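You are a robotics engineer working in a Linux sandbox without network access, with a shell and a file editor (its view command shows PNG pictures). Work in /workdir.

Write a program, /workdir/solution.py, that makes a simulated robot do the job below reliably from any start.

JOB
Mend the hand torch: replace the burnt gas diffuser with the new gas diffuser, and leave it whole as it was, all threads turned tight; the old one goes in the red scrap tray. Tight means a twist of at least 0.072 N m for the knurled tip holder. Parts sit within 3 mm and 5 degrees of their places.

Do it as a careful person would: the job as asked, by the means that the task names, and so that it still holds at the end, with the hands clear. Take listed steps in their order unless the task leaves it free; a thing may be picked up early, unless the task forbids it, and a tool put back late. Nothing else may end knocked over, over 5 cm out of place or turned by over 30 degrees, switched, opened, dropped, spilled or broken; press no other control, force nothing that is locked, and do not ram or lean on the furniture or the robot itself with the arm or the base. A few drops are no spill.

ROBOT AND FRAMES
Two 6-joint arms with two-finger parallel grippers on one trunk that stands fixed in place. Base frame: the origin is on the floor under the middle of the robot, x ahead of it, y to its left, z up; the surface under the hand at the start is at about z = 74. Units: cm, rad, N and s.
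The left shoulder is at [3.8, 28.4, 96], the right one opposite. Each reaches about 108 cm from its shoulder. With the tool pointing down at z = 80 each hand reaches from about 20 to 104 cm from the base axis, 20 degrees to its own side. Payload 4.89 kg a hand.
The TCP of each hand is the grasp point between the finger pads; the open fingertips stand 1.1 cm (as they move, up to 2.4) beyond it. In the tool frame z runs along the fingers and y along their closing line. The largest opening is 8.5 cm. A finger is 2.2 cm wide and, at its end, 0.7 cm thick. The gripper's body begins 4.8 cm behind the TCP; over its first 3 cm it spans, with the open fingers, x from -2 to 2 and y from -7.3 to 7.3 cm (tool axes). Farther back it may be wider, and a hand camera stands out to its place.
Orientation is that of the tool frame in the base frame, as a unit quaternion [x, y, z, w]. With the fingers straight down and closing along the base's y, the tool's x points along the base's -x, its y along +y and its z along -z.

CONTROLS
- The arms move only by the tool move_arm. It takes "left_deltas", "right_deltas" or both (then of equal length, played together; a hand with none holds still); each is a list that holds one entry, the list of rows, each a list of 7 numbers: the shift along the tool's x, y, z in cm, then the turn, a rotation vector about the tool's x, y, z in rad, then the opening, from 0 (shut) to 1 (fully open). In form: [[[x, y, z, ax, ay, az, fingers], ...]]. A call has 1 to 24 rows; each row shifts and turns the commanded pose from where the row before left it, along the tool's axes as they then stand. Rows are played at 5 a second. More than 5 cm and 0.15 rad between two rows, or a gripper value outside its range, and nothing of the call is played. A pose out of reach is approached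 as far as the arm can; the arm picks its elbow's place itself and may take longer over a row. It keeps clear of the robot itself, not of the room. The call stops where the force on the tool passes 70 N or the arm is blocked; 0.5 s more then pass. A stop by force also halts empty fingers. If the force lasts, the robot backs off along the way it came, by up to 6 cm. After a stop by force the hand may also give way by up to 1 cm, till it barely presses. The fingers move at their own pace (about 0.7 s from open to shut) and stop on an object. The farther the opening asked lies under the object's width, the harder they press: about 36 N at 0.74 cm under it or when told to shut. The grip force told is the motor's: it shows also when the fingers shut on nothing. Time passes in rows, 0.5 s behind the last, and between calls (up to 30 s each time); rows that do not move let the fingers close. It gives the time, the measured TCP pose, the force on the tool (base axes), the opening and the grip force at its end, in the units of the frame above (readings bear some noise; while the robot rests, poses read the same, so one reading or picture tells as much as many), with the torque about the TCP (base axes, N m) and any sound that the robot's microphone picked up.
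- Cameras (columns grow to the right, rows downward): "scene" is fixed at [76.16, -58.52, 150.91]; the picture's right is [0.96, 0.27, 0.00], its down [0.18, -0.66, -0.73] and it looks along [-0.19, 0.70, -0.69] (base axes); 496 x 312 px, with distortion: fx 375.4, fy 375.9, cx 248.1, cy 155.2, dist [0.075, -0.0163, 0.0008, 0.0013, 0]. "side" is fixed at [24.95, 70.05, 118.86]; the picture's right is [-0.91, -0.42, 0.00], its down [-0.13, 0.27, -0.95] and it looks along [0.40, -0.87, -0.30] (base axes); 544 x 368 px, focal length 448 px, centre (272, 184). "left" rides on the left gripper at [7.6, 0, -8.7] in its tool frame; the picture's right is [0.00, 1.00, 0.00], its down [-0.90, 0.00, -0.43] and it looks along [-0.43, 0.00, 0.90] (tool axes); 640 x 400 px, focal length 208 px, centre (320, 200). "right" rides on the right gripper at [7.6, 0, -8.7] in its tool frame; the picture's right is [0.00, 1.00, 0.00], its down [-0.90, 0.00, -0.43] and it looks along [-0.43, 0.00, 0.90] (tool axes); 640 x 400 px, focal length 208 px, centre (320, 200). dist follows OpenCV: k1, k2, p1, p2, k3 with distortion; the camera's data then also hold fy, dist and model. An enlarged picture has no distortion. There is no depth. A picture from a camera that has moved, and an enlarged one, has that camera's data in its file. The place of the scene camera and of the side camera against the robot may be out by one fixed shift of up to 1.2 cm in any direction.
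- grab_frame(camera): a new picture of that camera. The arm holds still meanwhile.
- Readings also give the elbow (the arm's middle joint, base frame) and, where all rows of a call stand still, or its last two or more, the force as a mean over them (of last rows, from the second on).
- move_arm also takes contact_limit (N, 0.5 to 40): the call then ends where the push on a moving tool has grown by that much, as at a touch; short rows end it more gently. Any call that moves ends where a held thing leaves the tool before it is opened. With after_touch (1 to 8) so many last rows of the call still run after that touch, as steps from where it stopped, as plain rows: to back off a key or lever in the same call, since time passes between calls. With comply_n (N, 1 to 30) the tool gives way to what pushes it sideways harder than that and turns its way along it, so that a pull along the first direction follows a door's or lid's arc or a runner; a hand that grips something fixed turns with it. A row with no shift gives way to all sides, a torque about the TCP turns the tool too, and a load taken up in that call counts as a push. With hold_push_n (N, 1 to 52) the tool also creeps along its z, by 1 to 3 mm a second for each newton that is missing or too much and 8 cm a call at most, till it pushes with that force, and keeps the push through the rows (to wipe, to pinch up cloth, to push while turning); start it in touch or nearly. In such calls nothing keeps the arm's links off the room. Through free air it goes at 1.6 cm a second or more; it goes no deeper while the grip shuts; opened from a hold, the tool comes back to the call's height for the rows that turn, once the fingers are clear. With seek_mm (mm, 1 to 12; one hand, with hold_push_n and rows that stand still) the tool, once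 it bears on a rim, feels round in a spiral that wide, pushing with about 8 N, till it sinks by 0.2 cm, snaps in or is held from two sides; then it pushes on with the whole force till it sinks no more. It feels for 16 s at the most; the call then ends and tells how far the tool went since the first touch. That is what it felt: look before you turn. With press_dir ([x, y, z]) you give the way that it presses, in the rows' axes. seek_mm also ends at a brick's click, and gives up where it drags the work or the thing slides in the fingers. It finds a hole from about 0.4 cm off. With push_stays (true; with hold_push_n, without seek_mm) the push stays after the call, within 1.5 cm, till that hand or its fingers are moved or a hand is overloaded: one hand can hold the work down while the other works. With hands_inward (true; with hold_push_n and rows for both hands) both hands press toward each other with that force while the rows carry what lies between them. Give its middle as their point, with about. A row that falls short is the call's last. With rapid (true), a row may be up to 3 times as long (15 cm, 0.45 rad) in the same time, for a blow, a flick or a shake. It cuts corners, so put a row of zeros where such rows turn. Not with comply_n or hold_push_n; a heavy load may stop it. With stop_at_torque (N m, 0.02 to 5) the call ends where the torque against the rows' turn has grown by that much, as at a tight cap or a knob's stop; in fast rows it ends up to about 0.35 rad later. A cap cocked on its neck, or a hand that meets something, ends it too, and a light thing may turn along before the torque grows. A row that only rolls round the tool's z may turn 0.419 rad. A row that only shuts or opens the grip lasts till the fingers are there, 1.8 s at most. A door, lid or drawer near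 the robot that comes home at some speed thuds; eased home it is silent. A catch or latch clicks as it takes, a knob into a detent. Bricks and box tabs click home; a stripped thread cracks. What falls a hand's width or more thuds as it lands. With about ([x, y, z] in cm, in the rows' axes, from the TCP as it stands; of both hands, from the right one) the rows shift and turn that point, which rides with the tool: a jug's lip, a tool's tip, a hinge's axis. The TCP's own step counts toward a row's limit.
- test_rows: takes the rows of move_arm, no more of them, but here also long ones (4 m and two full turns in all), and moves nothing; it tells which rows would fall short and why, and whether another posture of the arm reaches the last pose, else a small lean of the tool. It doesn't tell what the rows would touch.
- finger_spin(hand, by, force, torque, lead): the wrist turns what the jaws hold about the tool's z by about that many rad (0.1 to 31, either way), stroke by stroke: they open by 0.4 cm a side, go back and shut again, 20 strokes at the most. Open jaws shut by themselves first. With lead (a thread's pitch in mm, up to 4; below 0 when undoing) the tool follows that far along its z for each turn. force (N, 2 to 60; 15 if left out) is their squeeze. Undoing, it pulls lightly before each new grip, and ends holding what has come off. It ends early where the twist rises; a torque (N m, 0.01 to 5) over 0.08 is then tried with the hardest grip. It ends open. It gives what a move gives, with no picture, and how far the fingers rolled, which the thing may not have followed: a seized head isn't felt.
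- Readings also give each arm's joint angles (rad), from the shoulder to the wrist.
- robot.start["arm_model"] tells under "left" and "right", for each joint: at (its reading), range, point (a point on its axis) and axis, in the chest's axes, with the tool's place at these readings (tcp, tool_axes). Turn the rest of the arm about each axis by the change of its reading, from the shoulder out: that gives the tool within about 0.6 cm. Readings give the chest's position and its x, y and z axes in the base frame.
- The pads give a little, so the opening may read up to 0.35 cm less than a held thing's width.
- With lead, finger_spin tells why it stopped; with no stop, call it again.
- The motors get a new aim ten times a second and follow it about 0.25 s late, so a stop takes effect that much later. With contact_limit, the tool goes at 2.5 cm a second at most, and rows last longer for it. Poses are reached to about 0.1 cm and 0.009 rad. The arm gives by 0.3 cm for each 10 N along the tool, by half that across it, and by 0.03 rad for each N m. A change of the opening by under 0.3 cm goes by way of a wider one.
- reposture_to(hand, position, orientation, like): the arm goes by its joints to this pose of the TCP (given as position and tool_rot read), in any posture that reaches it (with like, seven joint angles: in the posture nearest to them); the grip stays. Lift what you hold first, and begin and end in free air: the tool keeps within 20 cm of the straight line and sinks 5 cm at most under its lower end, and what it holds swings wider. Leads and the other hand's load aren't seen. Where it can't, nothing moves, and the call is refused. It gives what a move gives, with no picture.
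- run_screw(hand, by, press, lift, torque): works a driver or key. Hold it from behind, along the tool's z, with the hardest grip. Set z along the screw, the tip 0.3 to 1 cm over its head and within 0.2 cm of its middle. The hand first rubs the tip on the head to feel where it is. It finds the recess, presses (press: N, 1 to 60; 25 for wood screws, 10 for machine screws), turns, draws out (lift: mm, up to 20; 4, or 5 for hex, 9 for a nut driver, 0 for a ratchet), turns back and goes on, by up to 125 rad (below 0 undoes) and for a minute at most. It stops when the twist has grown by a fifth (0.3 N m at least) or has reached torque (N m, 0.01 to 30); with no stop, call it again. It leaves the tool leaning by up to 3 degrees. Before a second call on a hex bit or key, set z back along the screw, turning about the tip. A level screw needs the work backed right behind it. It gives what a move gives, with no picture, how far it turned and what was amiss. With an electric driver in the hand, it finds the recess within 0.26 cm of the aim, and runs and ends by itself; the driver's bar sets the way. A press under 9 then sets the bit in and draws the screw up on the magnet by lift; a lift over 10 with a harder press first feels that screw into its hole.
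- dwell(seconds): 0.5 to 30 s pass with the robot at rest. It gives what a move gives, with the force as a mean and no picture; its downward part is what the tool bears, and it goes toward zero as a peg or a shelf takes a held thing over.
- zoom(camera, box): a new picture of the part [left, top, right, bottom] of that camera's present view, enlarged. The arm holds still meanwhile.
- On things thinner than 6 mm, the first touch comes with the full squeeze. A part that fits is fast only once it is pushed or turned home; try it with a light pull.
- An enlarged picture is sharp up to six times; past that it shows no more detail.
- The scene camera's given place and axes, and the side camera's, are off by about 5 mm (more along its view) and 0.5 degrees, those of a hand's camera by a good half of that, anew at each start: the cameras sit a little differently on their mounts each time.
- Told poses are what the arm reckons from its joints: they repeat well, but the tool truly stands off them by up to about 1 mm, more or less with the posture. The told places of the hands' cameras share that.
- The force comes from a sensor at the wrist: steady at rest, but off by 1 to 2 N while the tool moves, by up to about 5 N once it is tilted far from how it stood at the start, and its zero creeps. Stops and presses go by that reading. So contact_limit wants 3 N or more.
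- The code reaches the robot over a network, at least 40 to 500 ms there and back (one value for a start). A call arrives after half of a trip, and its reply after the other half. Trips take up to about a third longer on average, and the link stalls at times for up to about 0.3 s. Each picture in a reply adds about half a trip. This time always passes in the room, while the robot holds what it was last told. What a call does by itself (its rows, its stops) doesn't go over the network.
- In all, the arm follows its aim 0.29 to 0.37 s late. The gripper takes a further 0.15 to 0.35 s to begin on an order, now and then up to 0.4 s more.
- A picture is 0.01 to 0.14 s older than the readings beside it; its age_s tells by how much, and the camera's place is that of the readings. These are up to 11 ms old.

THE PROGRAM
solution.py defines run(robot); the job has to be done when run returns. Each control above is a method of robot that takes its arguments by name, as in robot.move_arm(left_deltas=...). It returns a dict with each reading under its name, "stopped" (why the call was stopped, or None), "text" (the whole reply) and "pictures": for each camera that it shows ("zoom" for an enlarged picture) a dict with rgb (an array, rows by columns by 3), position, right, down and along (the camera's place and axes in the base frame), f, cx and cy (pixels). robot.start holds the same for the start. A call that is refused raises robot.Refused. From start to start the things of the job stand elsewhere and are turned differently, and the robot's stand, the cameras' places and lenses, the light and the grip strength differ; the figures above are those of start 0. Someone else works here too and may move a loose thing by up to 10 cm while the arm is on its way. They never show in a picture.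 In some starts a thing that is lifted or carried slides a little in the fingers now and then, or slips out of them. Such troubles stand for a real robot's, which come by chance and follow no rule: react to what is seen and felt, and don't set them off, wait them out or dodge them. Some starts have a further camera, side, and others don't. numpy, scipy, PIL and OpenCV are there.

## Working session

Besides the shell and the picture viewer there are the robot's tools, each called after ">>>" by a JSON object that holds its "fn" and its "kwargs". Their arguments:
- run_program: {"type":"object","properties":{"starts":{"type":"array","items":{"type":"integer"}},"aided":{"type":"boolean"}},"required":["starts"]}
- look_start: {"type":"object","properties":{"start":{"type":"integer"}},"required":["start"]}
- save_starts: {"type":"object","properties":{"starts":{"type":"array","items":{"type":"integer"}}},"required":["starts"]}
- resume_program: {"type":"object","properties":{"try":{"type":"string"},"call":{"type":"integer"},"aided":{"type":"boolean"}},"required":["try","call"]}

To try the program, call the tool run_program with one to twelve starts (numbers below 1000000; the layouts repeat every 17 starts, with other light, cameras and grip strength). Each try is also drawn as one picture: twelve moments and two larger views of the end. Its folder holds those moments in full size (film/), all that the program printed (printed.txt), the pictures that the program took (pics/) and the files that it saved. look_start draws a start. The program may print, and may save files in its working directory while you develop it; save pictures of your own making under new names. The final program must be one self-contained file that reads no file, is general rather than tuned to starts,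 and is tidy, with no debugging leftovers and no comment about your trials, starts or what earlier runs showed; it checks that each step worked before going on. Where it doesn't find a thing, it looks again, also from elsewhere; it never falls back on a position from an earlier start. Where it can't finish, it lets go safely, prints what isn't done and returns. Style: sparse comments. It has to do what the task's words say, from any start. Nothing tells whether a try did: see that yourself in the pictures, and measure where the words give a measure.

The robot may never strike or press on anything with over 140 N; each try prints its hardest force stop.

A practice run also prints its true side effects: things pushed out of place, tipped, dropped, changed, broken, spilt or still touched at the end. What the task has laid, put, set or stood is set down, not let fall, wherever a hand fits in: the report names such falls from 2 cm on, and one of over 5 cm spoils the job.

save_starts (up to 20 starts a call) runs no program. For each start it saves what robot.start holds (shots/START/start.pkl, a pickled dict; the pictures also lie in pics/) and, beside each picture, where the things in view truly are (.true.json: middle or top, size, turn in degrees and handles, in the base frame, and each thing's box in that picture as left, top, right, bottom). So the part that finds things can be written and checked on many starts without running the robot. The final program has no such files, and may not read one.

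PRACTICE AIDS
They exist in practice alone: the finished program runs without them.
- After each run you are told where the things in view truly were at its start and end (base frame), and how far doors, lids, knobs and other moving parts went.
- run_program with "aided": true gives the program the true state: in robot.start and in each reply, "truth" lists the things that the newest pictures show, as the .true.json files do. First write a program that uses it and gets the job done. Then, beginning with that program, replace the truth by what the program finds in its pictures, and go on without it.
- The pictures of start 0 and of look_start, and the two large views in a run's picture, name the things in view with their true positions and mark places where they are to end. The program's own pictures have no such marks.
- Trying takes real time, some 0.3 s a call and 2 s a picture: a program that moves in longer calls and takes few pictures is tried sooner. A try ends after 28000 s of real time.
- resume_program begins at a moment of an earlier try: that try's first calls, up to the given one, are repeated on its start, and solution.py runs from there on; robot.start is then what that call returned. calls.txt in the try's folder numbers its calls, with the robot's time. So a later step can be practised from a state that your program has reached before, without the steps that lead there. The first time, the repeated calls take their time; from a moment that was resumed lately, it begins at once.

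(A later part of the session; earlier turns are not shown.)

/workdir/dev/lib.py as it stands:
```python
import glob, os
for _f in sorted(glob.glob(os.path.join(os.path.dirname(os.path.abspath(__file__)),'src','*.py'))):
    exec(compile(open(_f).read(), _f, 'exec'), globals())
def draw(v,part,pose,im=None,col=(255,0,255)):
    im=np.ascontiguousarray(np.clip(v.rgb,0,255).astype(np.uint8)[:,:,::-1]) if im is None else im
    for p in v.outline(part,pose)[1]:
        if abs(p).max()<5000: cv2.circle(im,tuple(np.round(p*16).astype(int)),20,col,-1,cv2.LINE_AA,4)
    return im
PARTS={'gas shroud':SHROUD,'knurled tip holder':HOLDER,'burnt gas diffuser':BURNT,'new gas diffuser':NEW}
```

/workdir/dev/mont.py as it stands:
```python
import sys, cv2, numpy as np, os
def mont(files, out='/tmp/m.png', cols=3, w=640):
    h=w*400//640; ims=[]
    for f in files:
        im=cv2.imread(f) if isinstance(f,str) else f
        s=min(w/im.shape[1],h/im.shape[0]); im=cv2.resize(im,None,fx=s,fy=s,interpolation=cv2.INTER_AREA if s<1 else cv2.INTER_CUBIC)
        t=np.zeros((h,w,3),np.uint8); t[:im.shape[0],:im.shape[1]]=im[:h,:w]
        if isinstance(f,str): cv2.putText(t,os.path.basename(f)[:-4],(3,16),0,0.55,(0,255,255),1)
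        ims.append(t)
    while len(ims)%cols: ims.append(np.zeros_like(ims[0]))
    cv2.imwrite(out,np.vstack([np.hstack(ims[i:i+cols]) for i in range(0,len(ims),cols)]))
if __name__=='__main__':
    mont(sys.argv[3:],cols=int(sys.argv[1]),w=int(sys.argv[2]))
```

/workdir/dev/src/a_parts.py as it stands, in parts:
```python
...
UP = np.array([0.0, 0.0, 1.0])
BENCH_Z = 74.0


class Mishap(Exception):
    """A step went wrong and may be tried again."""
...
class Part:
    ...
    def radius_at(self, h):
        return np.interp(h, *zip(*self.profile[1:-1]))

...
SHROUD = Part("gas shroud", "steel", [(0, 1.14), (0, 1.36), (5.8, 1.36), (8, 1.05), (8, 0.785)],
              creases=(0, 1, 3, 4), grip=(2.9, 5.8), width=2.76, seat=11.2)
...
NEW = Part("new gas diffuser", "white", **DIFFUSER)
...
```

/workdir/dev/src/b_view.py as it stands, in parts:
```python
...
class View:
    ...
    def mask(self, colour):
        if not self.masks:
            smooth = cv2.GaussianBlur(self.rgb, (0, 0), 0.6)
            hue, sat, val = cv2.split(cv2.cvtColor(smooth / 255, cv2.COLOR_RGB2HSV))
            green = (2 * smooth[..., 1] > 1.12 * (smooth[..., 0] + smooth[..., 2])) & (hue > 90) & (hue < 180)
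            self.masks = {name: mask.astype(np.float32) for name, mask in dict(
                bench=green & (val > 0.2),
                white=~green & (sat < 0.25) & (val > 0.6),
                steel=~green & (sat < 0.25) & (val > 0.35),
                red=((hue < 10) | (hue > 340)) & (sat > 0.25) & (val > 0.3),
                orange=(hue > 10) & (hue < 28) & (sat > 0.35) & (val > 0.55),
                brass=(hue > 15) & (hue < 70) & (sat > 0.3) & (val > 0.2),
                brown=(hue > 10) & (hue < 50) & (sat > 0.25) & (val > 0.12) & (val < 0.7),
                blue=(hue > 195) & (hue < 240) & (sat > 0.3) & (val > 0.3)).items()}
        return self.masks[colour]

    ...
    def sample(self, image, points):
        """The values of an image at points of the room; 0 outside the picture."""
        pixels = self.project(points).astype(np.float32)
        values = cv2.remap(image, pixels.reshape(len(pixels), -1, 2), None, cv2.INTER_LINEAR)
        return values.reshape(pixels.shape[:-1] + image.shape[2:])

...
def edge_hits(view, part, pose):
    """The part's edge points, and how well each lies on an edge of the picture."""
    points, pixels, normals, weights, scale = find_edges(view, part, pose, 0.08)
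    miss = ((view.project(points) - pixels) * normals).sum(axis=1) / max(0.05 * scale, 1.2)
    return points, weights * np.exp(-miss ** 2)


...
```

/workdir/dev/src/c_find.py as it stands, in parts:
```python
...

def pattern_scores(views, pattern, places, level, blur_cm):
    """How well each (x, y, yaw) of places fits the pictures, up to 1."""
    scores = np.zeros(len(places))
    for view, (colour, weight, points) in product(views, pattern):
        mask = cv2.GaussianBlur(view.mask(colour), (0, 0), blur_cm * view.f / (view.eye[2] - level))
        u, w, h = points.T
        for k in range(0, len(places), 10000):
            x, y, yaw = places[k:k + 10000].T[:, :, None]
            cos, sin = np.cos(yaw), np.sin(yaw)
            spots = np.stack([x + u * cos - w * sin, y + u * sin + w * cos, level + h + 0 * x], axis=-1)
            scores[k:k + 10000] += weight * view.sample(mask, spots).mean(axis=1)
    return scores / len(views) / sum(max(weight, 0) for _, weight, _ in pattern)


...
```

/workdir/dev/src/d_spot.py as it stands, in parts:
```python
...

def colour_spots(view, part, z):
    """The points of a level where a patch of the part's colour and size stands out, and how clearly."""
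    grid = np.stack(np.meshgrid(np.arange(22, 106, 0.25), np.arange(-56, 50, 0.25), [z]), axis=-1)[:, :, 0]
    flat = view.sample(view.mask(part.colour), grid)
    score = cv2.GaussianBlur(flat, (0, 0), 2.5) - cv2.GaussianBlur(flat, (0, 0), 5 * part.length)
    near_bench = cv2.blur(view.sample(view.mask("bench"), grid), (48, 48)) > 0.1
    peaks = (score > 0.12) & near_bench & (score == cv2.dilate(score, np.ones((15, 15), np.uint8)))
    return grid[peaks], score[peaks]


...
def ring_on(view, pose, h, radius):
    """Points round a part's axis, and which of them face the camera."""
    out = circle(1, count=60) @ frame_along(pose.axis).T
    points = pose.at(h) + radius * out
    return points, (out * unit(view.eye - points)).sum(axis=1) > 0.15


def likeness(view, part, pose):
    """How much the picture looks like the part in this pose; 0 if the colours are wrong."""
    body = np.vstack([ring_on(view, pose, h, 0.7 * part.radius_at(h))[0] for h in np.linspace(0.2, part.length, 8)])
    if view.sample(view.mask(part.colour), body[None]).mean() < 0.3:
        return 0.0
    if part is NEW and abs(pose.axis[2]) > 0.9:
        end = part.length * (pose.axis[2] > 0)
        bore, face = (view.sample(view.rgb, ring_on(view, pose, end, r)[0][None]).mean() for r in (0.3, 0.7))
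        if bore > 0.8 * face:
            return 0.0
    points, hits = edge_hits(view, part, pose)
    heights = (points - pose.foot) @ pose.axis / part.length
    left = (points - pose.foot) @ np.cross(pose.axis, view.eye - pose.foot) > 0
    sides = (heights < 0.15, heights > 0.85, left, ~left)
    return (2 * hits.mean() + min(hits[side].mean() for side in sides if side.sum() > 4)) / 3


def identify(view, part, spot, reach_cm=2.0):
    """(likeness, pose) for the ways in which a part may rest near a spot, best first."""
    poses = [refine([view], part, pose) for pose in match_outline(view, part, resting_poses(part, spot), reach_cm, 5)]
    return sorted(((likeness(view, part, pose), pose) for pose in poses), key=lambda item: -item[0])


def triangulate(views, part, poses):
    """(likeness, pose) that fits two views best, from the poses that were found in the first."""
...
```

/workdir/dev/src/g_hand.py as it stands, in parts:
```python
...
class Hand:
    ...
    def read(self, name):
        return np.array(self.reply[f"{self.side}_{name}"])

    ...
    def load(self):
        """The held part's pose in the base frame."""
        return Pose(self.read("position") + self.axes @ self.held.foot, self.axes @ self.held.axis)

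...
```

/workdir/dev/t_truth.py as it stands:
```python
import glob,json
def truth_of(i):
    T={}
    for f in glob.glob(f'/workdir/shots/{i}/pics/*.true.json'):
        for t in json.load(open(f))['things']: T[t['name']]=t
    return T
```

```bash
cd /workdir; cut -c1-260 runs/013_start8/printed.txt
```

```text
[0 #0] STEP prepare
[3 #1]   place cradle [70.6 -0.2 74. ] 91 0.68
[3 #1]   place tray [59.  11.6 74. ] 270 0.75
[3 #1]   place peg plate [60.25 -9.15 74.  ] 90 0.91
[3 #1]   place leaflet [85.85 -2.   74.  ] -2 0.82
[35 #22] mount 5 [70.54 -0.06 93.13] [-0.11 -0.31 -0.59] [1.91 0.96 1.03] 0.011
[35 #22]   place cradle [70.2  -0.4  73.93] 89 0.72
[35 #22]   place tray [58.75 11.8  73.93] 269 0.91
[35 #22]   place peg plate [60.   -9.15 73.93] 90 1.0
[35 #22]   place leaflet [85.6  -2.25 73.93] -1 0.84
[42 #25]   identify new gas diffuser [ 59.   -56.    73.93] 0.0 [ 58.92 -56.36  74.91] [-0.98  0.2   0.  ]
[42 #26]   identify new gas diffuser [59.75 -2.25 74.73] 0.33 [60.14 -3.13 75.71] [ 0.1  -0.99 -0.1 ]
[42 #27]   identify new gas diffuser [ 85.75 -21.75  73.93] 0.37 [ 85.6  -21.98  74.91] [-0.07 -1.    0.03]
[42 #28]   identify new gas diffuser [ 80.75 -13.5   73.93] 0.89 [ 80.59 -13.5   74.93] [-0.  0.  1.]
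[47 #30]   identify new gas diffuser [ 80.59 -13.5   73.93] 0.91 [ 80.62 -13.46  74.95] [-0. -0.  1.]
[50 #32]  triangulate new gas diffuser 0.76 [ 80.59 -13.46  74.89] [-0.  0.  1.] truth (array([ 80.6, -13.4,  75. ]), 0)
[50 #32] located new gas diffuser [ 80.59 -13.46  74.89] [0. 0. 1.]
[50 #32] STEP <lambda>
[67 #41]  grip gas shroud True 2.76 26.4 at [70.47 -0.11 90.44] -0.01 -0.0 held [-0.05  0.    5.31]
[69 #42]      move_arm {'contact_limit': 30} p [70.43 -0.05 91.57] F [-0.1 -0.3 -1.3] M [ 0.04 -0.07  0.  ] o 2.76  ['heard: pop'] {}
[75 #45]  held gas shroud 0.86 shift [-0.06  0.09 -0.  ] axis [ 0.  0. -1.] was [-0. -0. -1.]
[81 #47]      move_arm {'contact_limit': 5.0} p [ 71.86 -12.1   79.23] F [-0.4  0.1  1.3] M [ 0.01 -0.09  0.01] o 2.76 ose now lies on the row's line, as far along as the tool got [] {'stopped in row 7 (right hand)': "the force on the tool changed by as much a
[81 #47]  release ('gas shroud', array([ 71.97, -12.05,  73.92]), array([0.  , 0.01, 1.  ])) F [-0.4  0.1  1.3]
[84 #49] STEP <lambda>
[100 #58]  grip tip holder True 1.64 28.3 at [70.46 -0.13 91.3 ] -0.01 0.01 held [-0.1   0.    2.57]
[167 #59]      finger_spin {'hand': 'right', 'force': 20, 'by': -31, 'lead': -1.25} p [70.5 -0.1 91.6] F [-1.  -0.3  0.5] M [ 0.07 -0.17 -0.01] o 2.52  [] {'fingers rolled': -15.533, 'strokes': 6}
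[227 #60]      finger_spin {'hand': 'right', 'force': 20, 'by': -31, 'lead': -1.25} p [70.53 -0.11 92.39] F [-0.5  0.4  0.6] M [-0.03 -0.09 -0.02] o 1.64 it has come off its thread and is still held [] {'fingers rolled': -12.566, 'strokes': 5}
[228 #61]  grip tip holder True 1.64 33.8 at [70.53 -0.11 92.39] 2.96 0.0 held [-0.1  -0.    2.57]
[239 #66]  held tip holder 0.81 shift [-0.09 -0.04  0.21] axis [ 0.01  0.   -1.  ] was [ 0.01  0.01 -1.  ]
[244 #68]      move_arm {'contact_limit': 5.0} p [77.96 -8.02 76.6 ] F [-0.6 -0.8  2. ] M [ 0.16 -0.09  0.  ] o 1.64 ose now lies on the row's line, as far along as the tool got [] {'stopped in row 7 (right hand)': "the force on the tool changed by as much as 
[244 #68]  release ('tip holder', array([77.99, -8.02, 74.03]), array([-0.  , -0.01,  1.  ])) F [-0.6 -0.8  2. ]
[247 #70] STEP scrap
[266 #80]  grip burnt gas diffuser True 1.96 26.9 at [70.57 -0.06 89.44] 0.0 0.0 held [0.03 0.   2.71]
[274 #84]   place tray [58.6  11.85 73.93] 90 0.91
[276 #86]  held burnt gas diffuser 0.82 shift [-0.01  0.06  0.16] axis [ 0.02 -0.   -1.  ] was [ 0. -0. -1.]
[283 #89]      move_arm {'contact_limit': 5.0} p [58.79 11.84 77.07] F [-0.6 -0.2  2. ] M [ 0.06 -0.08  0.01] o 1.96 ose now lies on the row's line, as far along as the tool got [] {'stopped in row 7 (right hand)': "the force on the tool changed by as much as 
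[283 #89]  release ('burnt gas diffuser', array([58.61, 11.9 , 74.36]), array([ 0.  , -0.01,  1.  ])) F [-0.6 -0.2  2. ]
[287 #93]   place tray [58.6  11.85 73.93] 90 0.93
[290 #95]   identify burnt gas diffuser [58.61 11.9  74.33] 0.9 [58.69 11.9  75.32] [-0.  0.  1.]
[293 #97]  triangulate burnt gas diffuser 0.88 [58.68 11.9  75.31] [-0.  0.  1.] truth (array([58.6, 11.9, 75.4]), 0)
[293 #97] located burnt gas diffuser [58.68 11.9  75.31] [0. 0. 1.]
[293 #97] STEP fit_diffuser
[298 #99]   identify new gas diffuser [ 80.59 -13.46  73.93] 0.92 [ 80.57 -13.43  74.97] [-0.  0.  1.]
[300 #101]  triangulate new gas diffuser 0.9 [ 80.59 -13.45  74.92] [-0.  0.  1.] truth (array([ 80.6, -13.4,  75. ]), 0)
[300 #101] located new gas diffuser [ 80.59 -13.45  74.92] [0. 0. 1.]
Trouble: the new gas diffuser is no longer where it was.
[313 #109]   identify new gas diffuser [ 80.59 -13.45  73.93] 0.0 [ 82.   -13.85  74.91] [-0.52  0.86 -0.03]
[316 #112]   identify new gas diffuser [ 59.75 -56.    73.93] 0.0 [ 58.92 -56.44  74.91] [-0.98  0.2   0.  ]
[316 #113]   identify new gas diffuser [59.75 -2.25 74.73] 0.32 [60.16 -3.15 75.71] [-0.12  0.99  0.09]
[316 #114]   identify new gas diffuser [ 74.25 -16.5   73.93] 0.85 [ 74.05 -16.56  74.91] [ 0. -0.  1.]
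[320 #116]   identify new gas diffuser [ 74.05 -16.56  73.93] 0.9 [ 74.06 -16.51  74.94] [-0. -0.  1.]
[323 #118]  triangulate new gas diffuser 0.86 [ 74.05 -16.51  74.92] [-0.  0.  1.] truth (array([ 74.1, -16.5,  75. ]), 0)
[323 #118] located new gas diffuser [ 74.05 -16.51  74.92] [0. 0. 1.]
[333 #124]  grip new gas diffuser True 1.92 27.3 at [ 74.1  -16.49  76.56] -1.05 -0.01 held [ 0.02 -0.    2.64]
[341 #128]  held new gas diffuser 0.76 shift [ 0.05  0.01 -0.17] axis [ 0.05  0.   -1.  ] was [-0.01 -0.   -1.  ]
[350 #133]      move_arm {'contact_limit': 5.0} p [70.57 -0.1  91.24] F [ 0.1 -0.5  0.7] M [ 0.08 -0.03  0.  ] o 1.92 ose now lies on the row's line, as far along as the tool got [] {'stopped in row 9 (right hand)': "the force on the tool changed by as much as
[357 #134]      move_arm {'hold_push_n': 10, 'seek_mm': 4} p [70.51 -0.21 89.31] F [0.2 0.1 1.5] M [ 0.1  -0.11 -0.01] o 1.88 d from two sides; the commanded pose is now the measured one [] {'the right tool went since the first touch': [-0.04, -0.13, -0.07], '
[357 #134]  release ('new gas diffuser', array([70.51, -0.17, 86.67]), array([-0.  , -0.01,  1.  ])) F [0.2 0.1 1.5]
[366 #141]   confirm new gas diffuser [70.5  -0.15 86.73] [np.float64(0.83), np.float64(0.83)]
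[366 #141]   confirm new gas diffuser [70.49 -0.15 86.73] [np.float64(0.83), np.float64(0.83)]
[366 #141]   confirm new gas diffuser [70.5  -0.15 87.37] [np.float64(0.41), np.float64(0.42)]
[366 #141] STEP fit_holder
[370 #143]   identify tip holder [77.98 -8.03 73.93] 0.78 [78.   -7.92 76.03] [0. 0. 1.]
[372 #145]  triangulate tip holder 0.73 [78.01 -7.92 76.05] [0. 0. 1.] truth (array([78. , -7.9, 76.1]), 0)
[372 #145] located tip holder [78.01 -7.92 76.05] [0. 0. 1.]
[382 #150]  grip tip holder True 1.64 28.5 at [78.03 -7.92 76.64] -0.01 -0.0 held [0.03 0.   2.68]
[389 #154]  held tip holder 0.82 shift [-0.04  0.04  0.1 ] axis [-0.  0. -1.] was [-0. -0. -1.]
[398 #159]      move_arm {'contact_limit': 5.0} p [70.57 -0.12 91.99] F [ 0.1 -1.3  2.1] M [0.18 0.02 0.03] o 1.64 ose now lies on the row's line, as far along as the tool got [] {'stopped in row 5 (right hand)': "the force on the tool changed by as much as wa
[398 #159]  release ('tip holder', array([70.51, -0.08, 89.31]), array([-0.,  0.,  1.])) F [ 0.1 -1.3  2.1]
[410 #168]  grip tip holder True 1.64 28.0 at [70.52 -0.09 91.88] 0.0 0.0 held [-0.02  0.    2.65]
[474 #169]      finger_spin {'hand': 'right', 'force': 20, 'by': 31, 'lead': 1.25, 'torque': 0.11} p [70.54 -0.07 91.55] F [ 0.3 -0.4  1.3] M [0.1  0.04 0.01] o 2.52  [] {'fingers rolled': 17.977, 'strokes': 7}
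[519 #170]      finger_spin {'hand': 'right', 'force': 20, 'by': 31, 'lead': 1.25, 'torque': 0.11} p [70.51 -0.11 91.41] F [-0.8 -1.2  1.3] M [ 0.2  -0.1   0.01] o 2.52 the twist at the wrist rose to the torque asked for [] {'fingers rolled': 7.103, 'strokes':
[519 #170]  release None F [-0.8 -1.2  1.3]
[529 #177]   confirm tip holder [70.51 -0.08 88.76] [np.float64(0.78), np.float64(0.78)]
[529 #177]   confirm tip holder [70.51 -0.08 88.77] [np.float64(0.78), np.float64(0.76)]
[529 #177]   confirm tip holder [70.51 -0.08 89.21] [np.float64(0.44), np.float64(0.4)]
[529 #177] STEP fit_shroud
[533 #179]   identify gas shroud [ 71.98 -12.02  73.93] 0.0 [ 71.92 -12.07  77.94] [-0.  0.  1.]
[536 #182]   identify gas shroud [ 60.   -56.    73.93] 0.29 [ 61.22 -60.28  75.28] [ 0.98 -0.2  -0.  ]
[536 #183]   identify gas shroud [105.75 -45.5   73.93] 0.18 [101.84 -43.06  77.95] [ 0.01 -0.   -1.  ]
[536 #184]   identify gas shroud [ 74.5  -56.    73.93] 0.14 [ 76.27 -56.62  75.29] [-1.   -0.04 -0.04]
[536 #185]   identify gas shroud [ 78.   -56.    73.93] 0.0 [ 82.23 -59.56  75.29] [ 0.    1.   -0.01]
[536 #186]   identify gas shroud [105.75 -56.    73.93] 0.32 [105.25 -54.16  75.27] [ 0.7   0.71 -0.01]
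[536 #187]   identify gas shroud [103.   -56.    73.93] 0.14 [107.16 -59.75  77.94] [ 0. -0.  1.]
[543 #190]   identify gas shroud [ 65.75 -56.    73.93] 0.18 [ 65.46 -56.48  75.3 ] [ 1. -0.  0.]
[543 #191]   identify gas shroud [105.75 -56.    73.93] 0.31 [109.6  -59.84  75.31] [-0.76 -0.65  0.  ]
[543 #192]   identify gas shroud [ 86.   -21.5   73.93] 0.4 [ 90.35 -18.09  75.29] [-0.2  -0.97  0.16]
[543 #193]   identify gas shroud [87.   17.75 73.93] 0.3 [88.33 14.58 75.32] [ 0.12  0.99 -0.04]
[543 #194]   identify gas shroud [59.75 -3.   74.73] 0.0 [58.48 -1.56 76.09] [-1.    0.01  0.08]
[543 #195]   identify gas shroud [86.75 13.25 73.93] 0.3 [89.61 12.88 75.29] [ 0.43 -0.9   0.02]
[551 #198]   identify gas shroud [ 36.5  -56.    73.93] 0.45 [ 38.2  -58.66  75.26] [-0.99  0.1  -0.01]
[551 #199]   identify gas shroud [ 88.5  -47.25  73.93] 0.21 [ 85.57 -45.55  75.3 ] [ 0.85 -0.52 -0.01]
[551 #200]   identify gas shroud [ 40.25 -56.    73.93] 0.54 [ 41.89 -60.7   75.33] [ 1.   -0.01 -0.  ]
[551 #201]   identify gas shroud [ 48.   -56.    73.93] 0.44 [ 46.25 -58.58  75.33] [-0.99  0.11 -0.  ]
[551 #202]   identify gas shroud [ 58.   -56.    73.93] 0.26 [ 56.54 -56.65  75.29] [-0.99 -0.07 -0.09]
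[551 #203]   identify gas shroud [ 65.75 -56.    73.93] 0.0 [ 70.41 -59.93  75.3 ] [ 0.08 -1.   -0.  ]
[560 #204]      move_arm {} p [ 45.61 -46.43  93.5 ] F [-0.3 -0.6  0.8] M [ 0.12 -0.03 -0.01] o 8.48 mething outside); the commanded pose is now the measured one [] {'the right forearm leant on something, up to 40 N': '', 'stops so far': 1, 'stopped in row 12 
Trouble: the hand met something.
[566 #208]   identify gas shroud [ 36.5  -56.    73.93] 0.5 [ 38.03 -58.61  75.27] [-0.99  0.11  0.  ]
[566 #209]   identify gas shroud [ 88.25 -47.25  73.93] 0.2 [ 82.99 -44.17  77.92] [-0.01 -0.    1.  ]
[566 #210]   identify gas shroud [ 40.5  -56.    73.93] 0.54 [ 41.86 -60.79  75.24] [ 1.   -0.01  0.  ]
[566 #211]   identify gas shroud [ 48.25 -56.    73.93] 0.44 [ 46.25 -58.6   75.33] [-0.99  0.1   0.  ]
[566 #212]   identify gas shroud [ 59.   -56.    73.93] 0.25 [ 56.55 -56.63  75.28] [-0.99 -0.07 -0.09]
[566 #213]   identify gas shroud [ 85.75 -21.5   73.93] 0.39 [ 88.29 -19.2   75.3 ] [ 0.05  1.   -0.02]
[575 #214]      move_arm {} p [ 45.96 -45.32  93.7 ] F [ 0.1 -1.4  1.3] M [0.25 0.01 0.  ] o 8.48 mething outside); the commanded pose is now the measured one [] {'the right forearm leant on something, up to 42 N': '', 'hardest press of base, trunk or arm so f
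Trouble: the hand met something.
[581 #218]   identify gas shroud [ 36.5  -56.    73.93] 0.42 [ 37.95 -58.83  75.25] [-1.    0.04  0.04]
[581 #219]   identify gas shroud [ 88.   -47.    73.93] 0.21 [ 85.15 -45.46  75.28] [ 0.85 -0.52 -0.03]
[581 #220]   identify gas shroud [ 40.5  -56.    73.93] 0.54 [ 41.84 -60.87  75.23] [ 1.   -0.01  0.  ]
[581 #221]   identify gas shroud [ 48.   -56.    73.93] 0.32 [ 51.74 -59.96  75.31] [ 0.11 -0.99  0.02]
[581 #222]   identify gas shroud [ 58.25 -56.    73.93] 0.27 [ 56.55 -56.16  75.29] [0.99 0.16 0.01]
[581 #223]   identify gas shroud [ 85.75 -21.5   73.93] 0.38 [ 88.29 -19.24  75.3 ] [ 0.06  1.   -0.02]
[590 #224]      move_arm {} p [ 45.82 -45.23  93.51] F [-0.2 -0.4  0.4] M [ 0.11 -0.02  0.  ] o 8.48 mething outside); the commanded pose is now the measured one [] {'the right forearm leant on something, up to 37 N': '', 'hardest press of base, trunk or arm s
Trouble: the hand met something.
[596 #228]   identify gas shroud [ 36.5  -56.    73.93] 0.42 [ 37.97 -58.74  75.33] [-1.    0.05  0.05]
[596 #229]   identify gas shroud [ 87.75 -47.    73.93] 0.18 [ 82.67 -43.45  77.92] [ 0. -0.  1.]
[596 #230]   identify gas shroud [ 40.5  -56.    73.93] 0.54 [ 41.79 -60.35  75.37] [ 0.98 -0.21 -0.  ]
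[596 #231]   identify gas shroud [ 48.25 -56.    73.93] 0.44 [ 46.26 -58.61  75.32] [-0.99  0.11  0.  ]
[596 #232]   identify gas shroud [ 58.   -56.    73.93] 0.28 [ 56.66 -56.81  75.28] [0.99 0.16 0.  ]
[596 #233]   identify gas shroud [ 85.75 -21.5   73.93] 0.4 [ 88.31 -18.21  75.3 ] [ 0.04  1.   -0.01]
[606 #234]      move_arm {} p [ 45.74 -45.35  93.32] F [-0.2 -0.9  0.9] M [ 0.18 -0.02 -0.02] o 8.48 mething outside); the commanded pose is now the measured one [] {'the right forearm leant on something, up to 38 N': '', 'hardest press of base, trunk or arm s
Trouble: the hand met something.
[612 #238]   identify gas shroud [ 36.75 -56.    73.93] 0.45 [ 38.2  -58.63  75.25] [-0.99  0.1  -0.01]
[612 #239]   identify gas shroud [ 87.75 -47.    73.93] 0.2 [ 82.97 -43.58  77.94] [ 0. -0.  1.]
[612 #240]   identify gas shroud [ 40.25 -56.    73.93] 0.54 [ 41.87 -60.78  75.28] [ 1.   -0.01  0.  ]
[612 #241]   identify gas shroud [ 58.25 -56.    73.93] 0.25 [ 56.56 -56.63  75.29] [-0.99 -0.07 -0.09]
[612 #242]   identify gas shroud [ 48.   -56.    73.93] 0.33 [ 51.68 -59.64  75.31] [ 0.1  -0.99 -0.05]
[612 #243]   identify gas shroud [ 65.5  -56.    73.93] 0.0 [ 70.34 -59.92  75.3 ] [ 0.09 -1.   -0.02]
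[620 #244]      move_arm {} p [ 45.9  -45.31  93.54] F [-0.6 -1.2  1.5] M [ 0.23 -0.08  0.03] o 8.48  arm was blocked; the commanded pose is now the measured one [] {'the right forearm leant on something, up to 81 N': '', 'hardest press of base, trunk or arm s
Trouble: the hand met something.
[627 #248]   identify gas shroud [ 36.5  -56.    73.93] 0.41 [ 37.94 -58.76  75.32] [-1.    0.05  0.04]
[627 #249]   identify gas shroud [ 88.25 -47.25  73.93] 0.21 [ 85.41 -45.64  75.3 ] [ 0.85 -0.52 -0.02]
[627 #250]   identify gas shroud [ 40.5  -56.    73.93] 0.55 [ 41.86 -60.79  75.26] [ 1.   -0.01 -0.  ]
[627 #251]   identify gas shroud [ 48.   -56.    73.93] 0.33 [ 51.72 -59.99  75.32] [ 0.11 -0.99  0.02]
[627 #252]   identify gas shroud [ 58.   -56.    73.93] 0.35 [ 56.67 -56.88  75.27] [0.99 0.16 0.01]
[627 #253]   identify gas shroud [ 66.   -56.    73.93] 0.0 [ 70.36 -59.93  75.29] [ 0.06 -1.    0.02]
[635 #254]      move_arm {} p [ 45.83 -45.05  93.5 ] F [ 0.1 -1.   0.9] M [0.22 0.02 0.01] o 8.48 mething outside); the commanded pose is now the measured one [] {'the right forearm leant on something, up to 43 N': '', 'hardest press of base, trunk or arm so f
Trouble: the hand met something.
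[641 #258]   identify gas shroud [ 36.25 -56.    73.93] 0.5 [ 37.88 -58.65  75.22] [-0.99  0.11  0.  ]
[641 #259]   identify gas shroud [ 88.   -47.    73.93] 0.19 [ 82.96 -43.36  77.94] [-0. -0. -1.]
[641 #260]   identify gas shroud [ 40.5  -56.    73.93] 0.55 [ 41.9  -60.71  75.32] [ 1.   -0.01 -0.  ]
[641 #261]   identify gas shroud [ 58.5  -56.    73.93] 0.37 [ 56.67 -56.86  75.29] [0.99 0.16 0.01]
[641 #262]   identify gas shroud [ 48.25 -56.    73.93] 0.41 [ 46.08 -58.6   75.26] [-0.99  0.11  0.  ]
[641 #263]   identify gas shroud [ 64.75 -56.    73.93] 0.03 [ 60.69 -58.53  75.29] [-0.95 -0.3   0.01]
[650 #264]      move_arm {} p [ 45.62 -45.3   93.35] F [-0.4 -1.1  0.8] M [ 0.21 -0.07  0.01] o 8.48 mething outside); the commanded pose is now the measured one [] {'the right forearm leant on something, up to 37 N': '', 'hardest press of base, trunk or arm s
Trouble: the hand met something.
Stopped, as a step failed too often. Not done: press the gas shroud on; check the scrap tray.
[656 #266] cpu 60
```

```bash
cd /workdir; python3 dev/mont.py 3 560 runs/013_start8/d179_id.jpg runs/013_start8/d045_held.jpg runs/013_start8/d128_held.jpg runs/013_start8/d154_held.jpg runs/013_start8/d145_tri.jpg runs/013_start8/d177_conf.jpg; ls runs/013_start8/pics | head -100 | tr '\n' ' '
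```

```text
000_left.json 000_left.png 000_right.json 000_right.png 000_scene.json 000_scene.png 000_side.json 000_side.png 004_right.json 004_right.png 006_right.json 006_right.png 008_right.json 008_right.png 011_zoom.json 011_zoom.png 013_zoom.json 013_zoom.png 015_zoom.json 015_zoom.png 018_zoom.json 018_zoom.png 020_zoom.json 020_zoom.png 024_zoom.json 024_zoom.png 026_zoom.json 026_zoom.png 029_right.json 029_right.png 030_zoom.json 030_zoom.png 031_zoom.json 031_zoom.png 032_zoom.json 032_zoom.png 033_zoom.json 033_zoom.png 035_zoom.json 035_zoom.png 038_zoom.json 038_zoom.png 055_zoom.json 055_zoom.png 083_zoom.json 083_zoom.png 103_right.json 103_right.png 105_zoom.json 105_zoom.png 113_right.json 113_right.png 115_zoom.json 115_zoom.png 117_zoom.json 117_zoom.png 120_zoom.json 120_zoom.png 122_zoom.json 122_zoom.png 126_zoom.json 126_zoom.png 130_zoom.json 130_zoom.png 133_right.json 133_right.png 134_zoom.json 134_zoom.png 135_zoom.json 135_zoom.png 136_zoom.json 136_zoom.png 138_zoom.json 138_zoom.png 140_zoom.json 140_zoom.png 144_zoom.json 144_zoom.png 151_zoom.json 151_zoom.png 163_zoom.json 163_zoom.png 165_zoom.json 165_zoom.png 167_zoom.json 167_zoom.png 169_zoom.json 169_zoom.png 173_zoom.json 173_zoom.png 179_zoom.json 179_zoom.png 203_zoom.json 203_zoom.png 205_zoom.json 205_zoom.png 207_zoom.json 207_zoom.png 209_right.json 209_right.png 
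```

View /tmp/m.png

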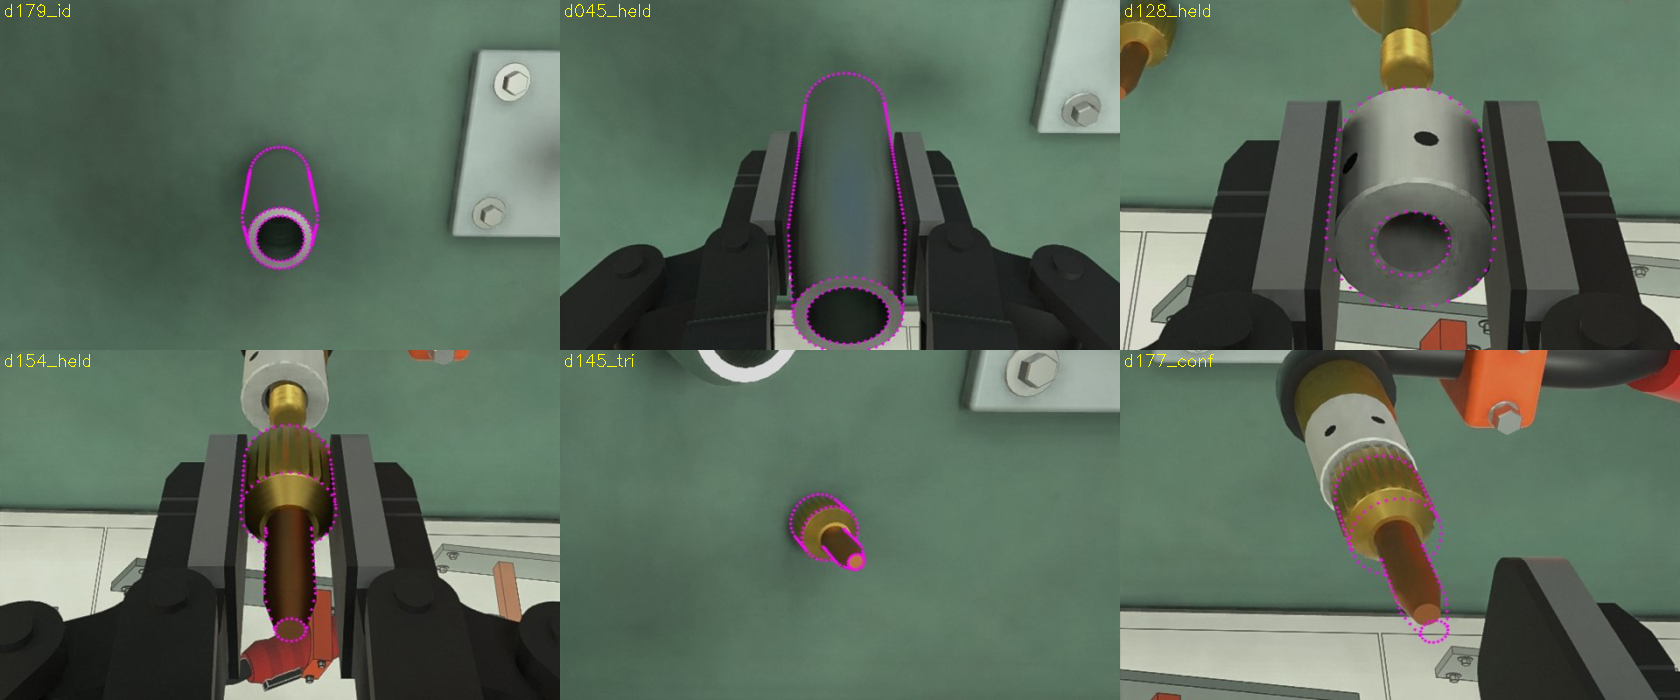

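View /workdir/start0/pics/000_scene.png

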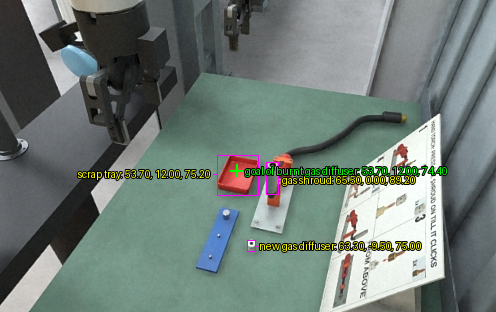

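```bash
cd /workdir; python3 - <<'E'
import sys; sys.path.insert(0,'dev')
from t_truth import truth_of
for i in range(17):
    T=truth_of(i); print(i,{k[:7]:v.get('centre',v.get('top')) for k,v in T.items()})
E
ls shots/1/pics; python3 dev/mont.py 3 600 shots/{1,2,5,6,9,15}/pics/000_left.png
```

```text
0 {'new gas': [63.3, -9.5, 75.0], 'gas shr': [65.5, 0.0, 89.2], 'red scr': [53.7, 12.0, 74.4], 'scrap t': [53.7, 12.0, 75.2]}
1 {'new gas': [65.5, -1.0, 75.0], 'gas shr': [60.5, -5.0, 89.2], 'red scr': [48.7, 7.0, 74.4], 'leaflet': [79.8, 0.4, 87.3]}
2 {'new gas': [65.0, -10.9, 75.0], 'gas shr': [70.5, -5.0, 89.2], 'red scr': [58.7, 7.0, 74.4], 'scrap t': [58.7, 7.0, 75.2]}
3 {'new gas': [71.7, -10.8, 74.9], 'gas shr': [70.5, -5.0, 89.2], 'red scr': [58.7, 7.0, 74.4], 'scrap t': [58.7, 7.0, 75.2]}
4 {'new gas': [57.5, -6.1, 75.0], 'gas shr': [60.5, 0.0, 89.2], 'red scr': [41.5, -12.7, 74.4]}
5 {'new gas': [67.6, -15.2, 75.0], 'gas shr': [65.5, -5.0, 89.2], 'red scr': [53.7, 7.0, 74.4], 'scrap t': [53.7, 7.0, 75.2]}
6 {'new gas': [78.8, -1.4, 75.0], 'gas shr': [70.5, -5.0, 89.2], 'red scr': [58.7, 7.0, 74.4]}
7 {'new gas': [63.9, -13.6, 75.8], 'gas shr': [75.5, 0.0, 89.2], 'red scr': [63.7, 12.0, 74.4], 'scrap t': [63.7, 12.0, 75.2]}
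8 {'new gas': [80.6, -13.4, 75.0], 'gas shr': [70.5, 0.0, 89.2], 'red scr': [58.7, 12.0, 74.4], 'scrap t': [58.7, 12.0, 75.2]}
9 {'new gas': [48.1, -23.1, 75.0], 'gas shr': [60.5, 0.0, 89.2], 'red scr': [48.7, 12.0, 74.4], 'scrap t': [48.7, 12.0, 75.2], 'leaflet': [79.1, -16.7, 87.3]}
10 {'new gas': [45.0, -0.8, 75.0], 'gas shr': [65.5, -5.0, 89.2], 'red scr': [53.7, 7.0, 74.4], 'leaflet': [80.7, -13.9, 87.3]}
11 {'new gas': [60.0, -15.9, 75.0], 'gas shr': [75.5, 0.0, 89.2], 'red scr': [63.7, 12.0, 74.4], 'scrap t': [63.7, 12.0, 75.2]}
12 {'new gas': [76.9, -7.2, 75.0], 'gas shr': [75.5, 0.0, 89.2], 'red scr': [63.7, 12.0, 74.4], 'scrap t': [63.7, 12.0, 75.2]}
13 {'new gas': [54.0, -11.5, 75.8], 'gas shr': [65.5, -5.0, 89.2], 'red scr': [53.7, 7.0, 74.4], 'scrap t': [53.7, 7.0, 75.2], 'leaflet': [85.1, -17.8, 87.3]}
14 {'new gas': [69.7, -6.4, 75.0], 'gas shr': [60.5, -5.0, 89.2], 'red scr': [48.7, 7.0, 74.4]}
15 {'new gas': [48.3, -38.0, 75.0], 'gas shr': [65.5, -10.0, 89.2], 'red scr': [53.7, 2.0, 74.4], 'scrap t': [53.7, 2.0, 75.2]}
16 {'new gas': [39.4, -14.0, 75.0], 'gas shr': [60.5, 0.0, 89.2], 'red scr': [48.7, 12.0, 74.4]}
000_left.json
000_left.png
000_left.true.json
000_right.json
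000_right.png
000_right.true.json
000_scene.json
000_scene.png
000_scene.true.json
000_side.json
000_side.png
000_side.true.json
```

View /tmp/m.png

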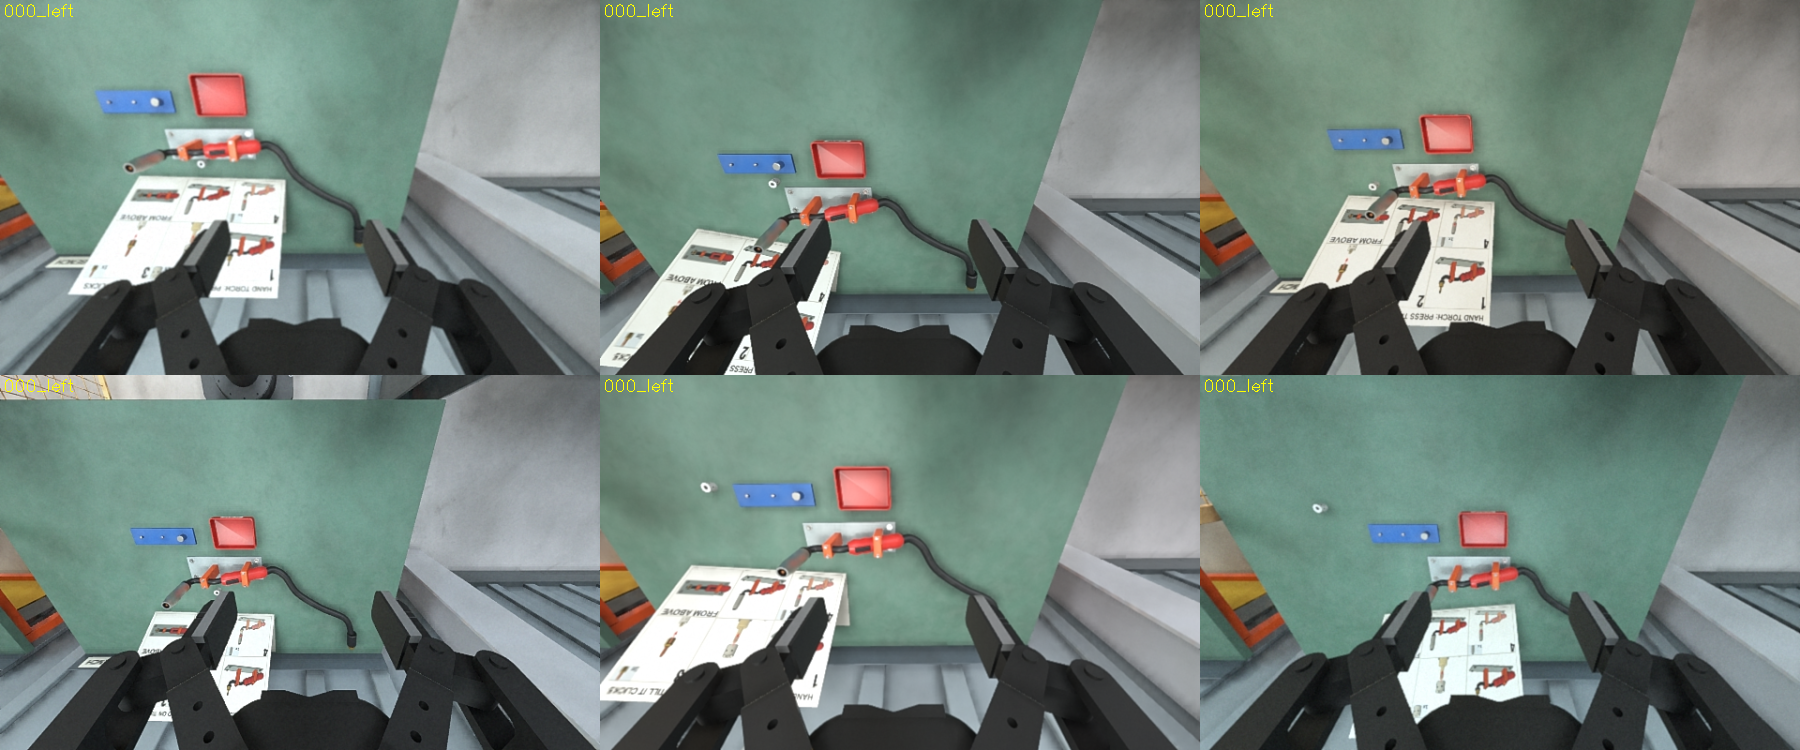

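```bash
cd /workdir/dev; python3 - <<'E'
import re
def sub(f, a, b, n=1):
    s=open('src/'+f).read(); assert s.count(a)>=1, (f,a); 
    assert n!=1 or s.count(a)==1, (f,a,s.count(a))
    open('src/'+f,'w').write(s.replace(a,b))
sub('c_find.py','''def pattern_scores(''','''def level_grid(z, step):
    x, y = np.meshgrid(np.arange(*ROOM[:, 0], step), np.arange(*ROOM[:, 1], step))
    return np.stack([x, y, z + 0 * x], axis=-1)


def bench_corners(views, level):
    """The lowest and the highest (x, y) of the bench top."""
    green = np.max([view.sample(view.mask("bench"), level_grid(level, 1.0)) for view in views], axis=0) > 0.5
    green = cv2.morphologyEx(green.astype(np.uint8), cv2.MORPH_OPEN, np.ones((5, 5), np.uint8))
    patches = cv2.findContours(green, cv2.RETR_EXTERNAL, cv2.CHAIN_APPROX_SIMPLE)[0]
    if not patches:
        raise Mishap("the bench was not seen")
    rim = max(patches, key=cv2.contourArea)[:, 0]
    return ROOM[0] + [rim.min(axis=0), rim.max(axis=0)]


def pattern_scores(''')
sub('a_parts.py','''BENCH_Z = 74.0
''','''BENCH_Z = 74.0
ROOM = np.array([[15.0, -80.0], [120.0, 70.0]])  # the lowest and the highest (x, y) that are looked at
''')
sub('d_spot.py','''def colour_spots(view, part, z):
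    """The points of a level where a patch of the part's colour and size stands out, and how clearly."""
    grid = np.stack(np.meshgrid(np.arange(22, 106, 0.25), np.arange(-56, 50, 0.25), [z]), axis=-1)[:, :, 0]
    flat = view.sample(view.mask(part.colour), grid)
    score = cv2.GaussianBlur(flat, (0, 0), 2.5) - cv2.GaussianBlur(flat, (0, 0), 5 * part.length)
    near_bench = cv2.blur(view.sample(view.mask("bench"), grid), (48, 48)) > 0.1
    peaks = (score > 0.12) & near_bench & (score == cv2.dilate(score, np.ones((15, 15), np.uint8)))
    return grid[peaks], score[peaks]
''','''def blobs(view, mask, z, size):
    """The points of a level where a patch of a mask, about size cm long, stands out, and how clearly."""
    grid = level_grid(z, 0.25)
    flat = view.sample(mask, grid)
    score = cv2.GaussianBlur(flat, (0, 0), 2.5) - cv2.GaussianBlur(flat, (0, 0), 5 * size)
    peaks = (score > 0.12) & (score == cv2.dilate(score, np.ones((15, 15), np.uint8)))
    return grid[peaks], score[peaks]


def likely_points(view, part, level):
    """Where a picture may show a part, likeliest first. A standing shroud mirrors the bench but for its mouth."""
    points, scores = blobs(view, view.mask(part.colour), level + 1.2, part.length)
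    if part is SHROUD:
        mouths, clear = blobs(view, (1 - view.mask("bench")) * view.mask("plain"), level + part.length, 1.0)
        points, scores = np.vstack([points, mouths]), np.concatenate([scores, clear])
    return points[np.argsort(-scores)]
''')
sub('b_view.py','''                white=~green''','''                plain=(sat < 0.25) | (val < 0.2),
                white=~green''')
sub('d_spot.py','''    body = np.vstack([ring_on(view, pose, h, 0.7 * part.radius_at(h))[0] for h in np.linspace(0.2, part.length, 8)])
    if view.sample(view.mask(part.colour), body[None]).mean() < 0.3:
        return 0.0
    if part is NEW and abs(pose.axis[2]) > 0.9:
        end = part.length * (pose.axis[2] > 0)
        bore, face = (view.sample(view.rgb, ring_on(view, pose, end, r)[0][None]).mean() for r in (0.3, 0.7))
        if bore > 0.8 * face:
            return 0.0
    points, hits = edge_hits(view, part, pose)
    heights = (points - pose.foot) @ pose.axis / part.length
''','''    points, hits = edge_hits(view, part, pose)
    heights = (points - pose.foot) @ pose.axis / part.length
    if part in (NEW, SHROUD) and abs(pose.axis[2]) > 0.9:
        (end, inner), (_, outer) = part.profile[:-3:-1] if pose.axis[2] > 0 else part.profile[:2]
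        bore, face = (view.sample(view.rgb, ring_on(view, pose, end, r)[0][None]).mean()
                      for r in (0.65 * inner, (inner + outer) / 2))
        if bore > 0.8 * face:
            return 0.0
        if part is SHROUD:
            return 0.9 * hits[np.abs(heights - end / part.length) < 0.005].mean()
    body = np.vstack([ring_on(view, pose, h, 0.7 * part.radius_at(h))[0] for h in np.linspace(0.2, part.length, 8)])
    if view.sample(view.mask(part.colour), body[None]).mean() < 0.3:
        return 0.0
''')
E
cat > t_run.py <<'E'
from lib import *
import json
def pic(run,name):
    d=json.load(open(f'/workdir/runs/{run}/pics/{name}.json')); d['rgb']=cv2.imread(f'/workdir/runs/{run}/pics/{name}.png')[:,:,::-1]
    return d
np.set_printoptions(precision=2, suppress=True, linewidth=200)
E
cat runs 2>/dev/null; cat ../runs/013_start8/pics/207_zoom.json; ls ../runs/013_start8/pics | tail -n +100 | grep png | tr '\n' ' '
```

```text
{"position": [66.03, -12.02, 98.74], "right": [-0.0036, 1.0, 0.0012], "down": [0.9019, 0.0028, 0.4318], "along": [0.4318, 0.0026, -0.9019], "f": 641.1, "cx": 320.0, "cy": 329.2, "age_s": 0.019}209_right.png 210_zoom.png 211_zoom.png 212_zoom.png 213_zoom.png 214_zoom.png 215_zoom.png 217_right.png 218_zoom.png 219_zoom.png 220_zoom.png 221_zoom.png 222_zoom.png 224_zoom.png 226_right.png 227_zoom.png 228_zoom.png 229_zoom.png 230_zoom.png 231_zoom.png 232_zoom.png 236_right.png 237_zoom.png 238_zoom.png 239_zoom.png 240_zoom.png 241_zoom.png 242_zoom.png 247_right.png 248_zoom.png 249_zoom.png 250_zoom.png 251_zoom.png 252_zoom.png 253_zoom.png 257_right.png 258_zoom.png 259_zoom.png 260_zoom.png 261_zoom.png 262_zoom.png 263_zoom.png 268_right.png 269_zoom.png 270_zoom.png 271_zoom.png 272_zoom.png 273_zoom.png 274_zoom.png 278_right.png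 279_zoom.png 280_zoom.png 281_zoom.png 282_zoom.png 283_zoom.png 284_zoom.png 289_right.png 290_zoom.png 291_zoom.png 292_zoom.png 293_zoom.png 294_zoom.png 295_zoom.png 
```

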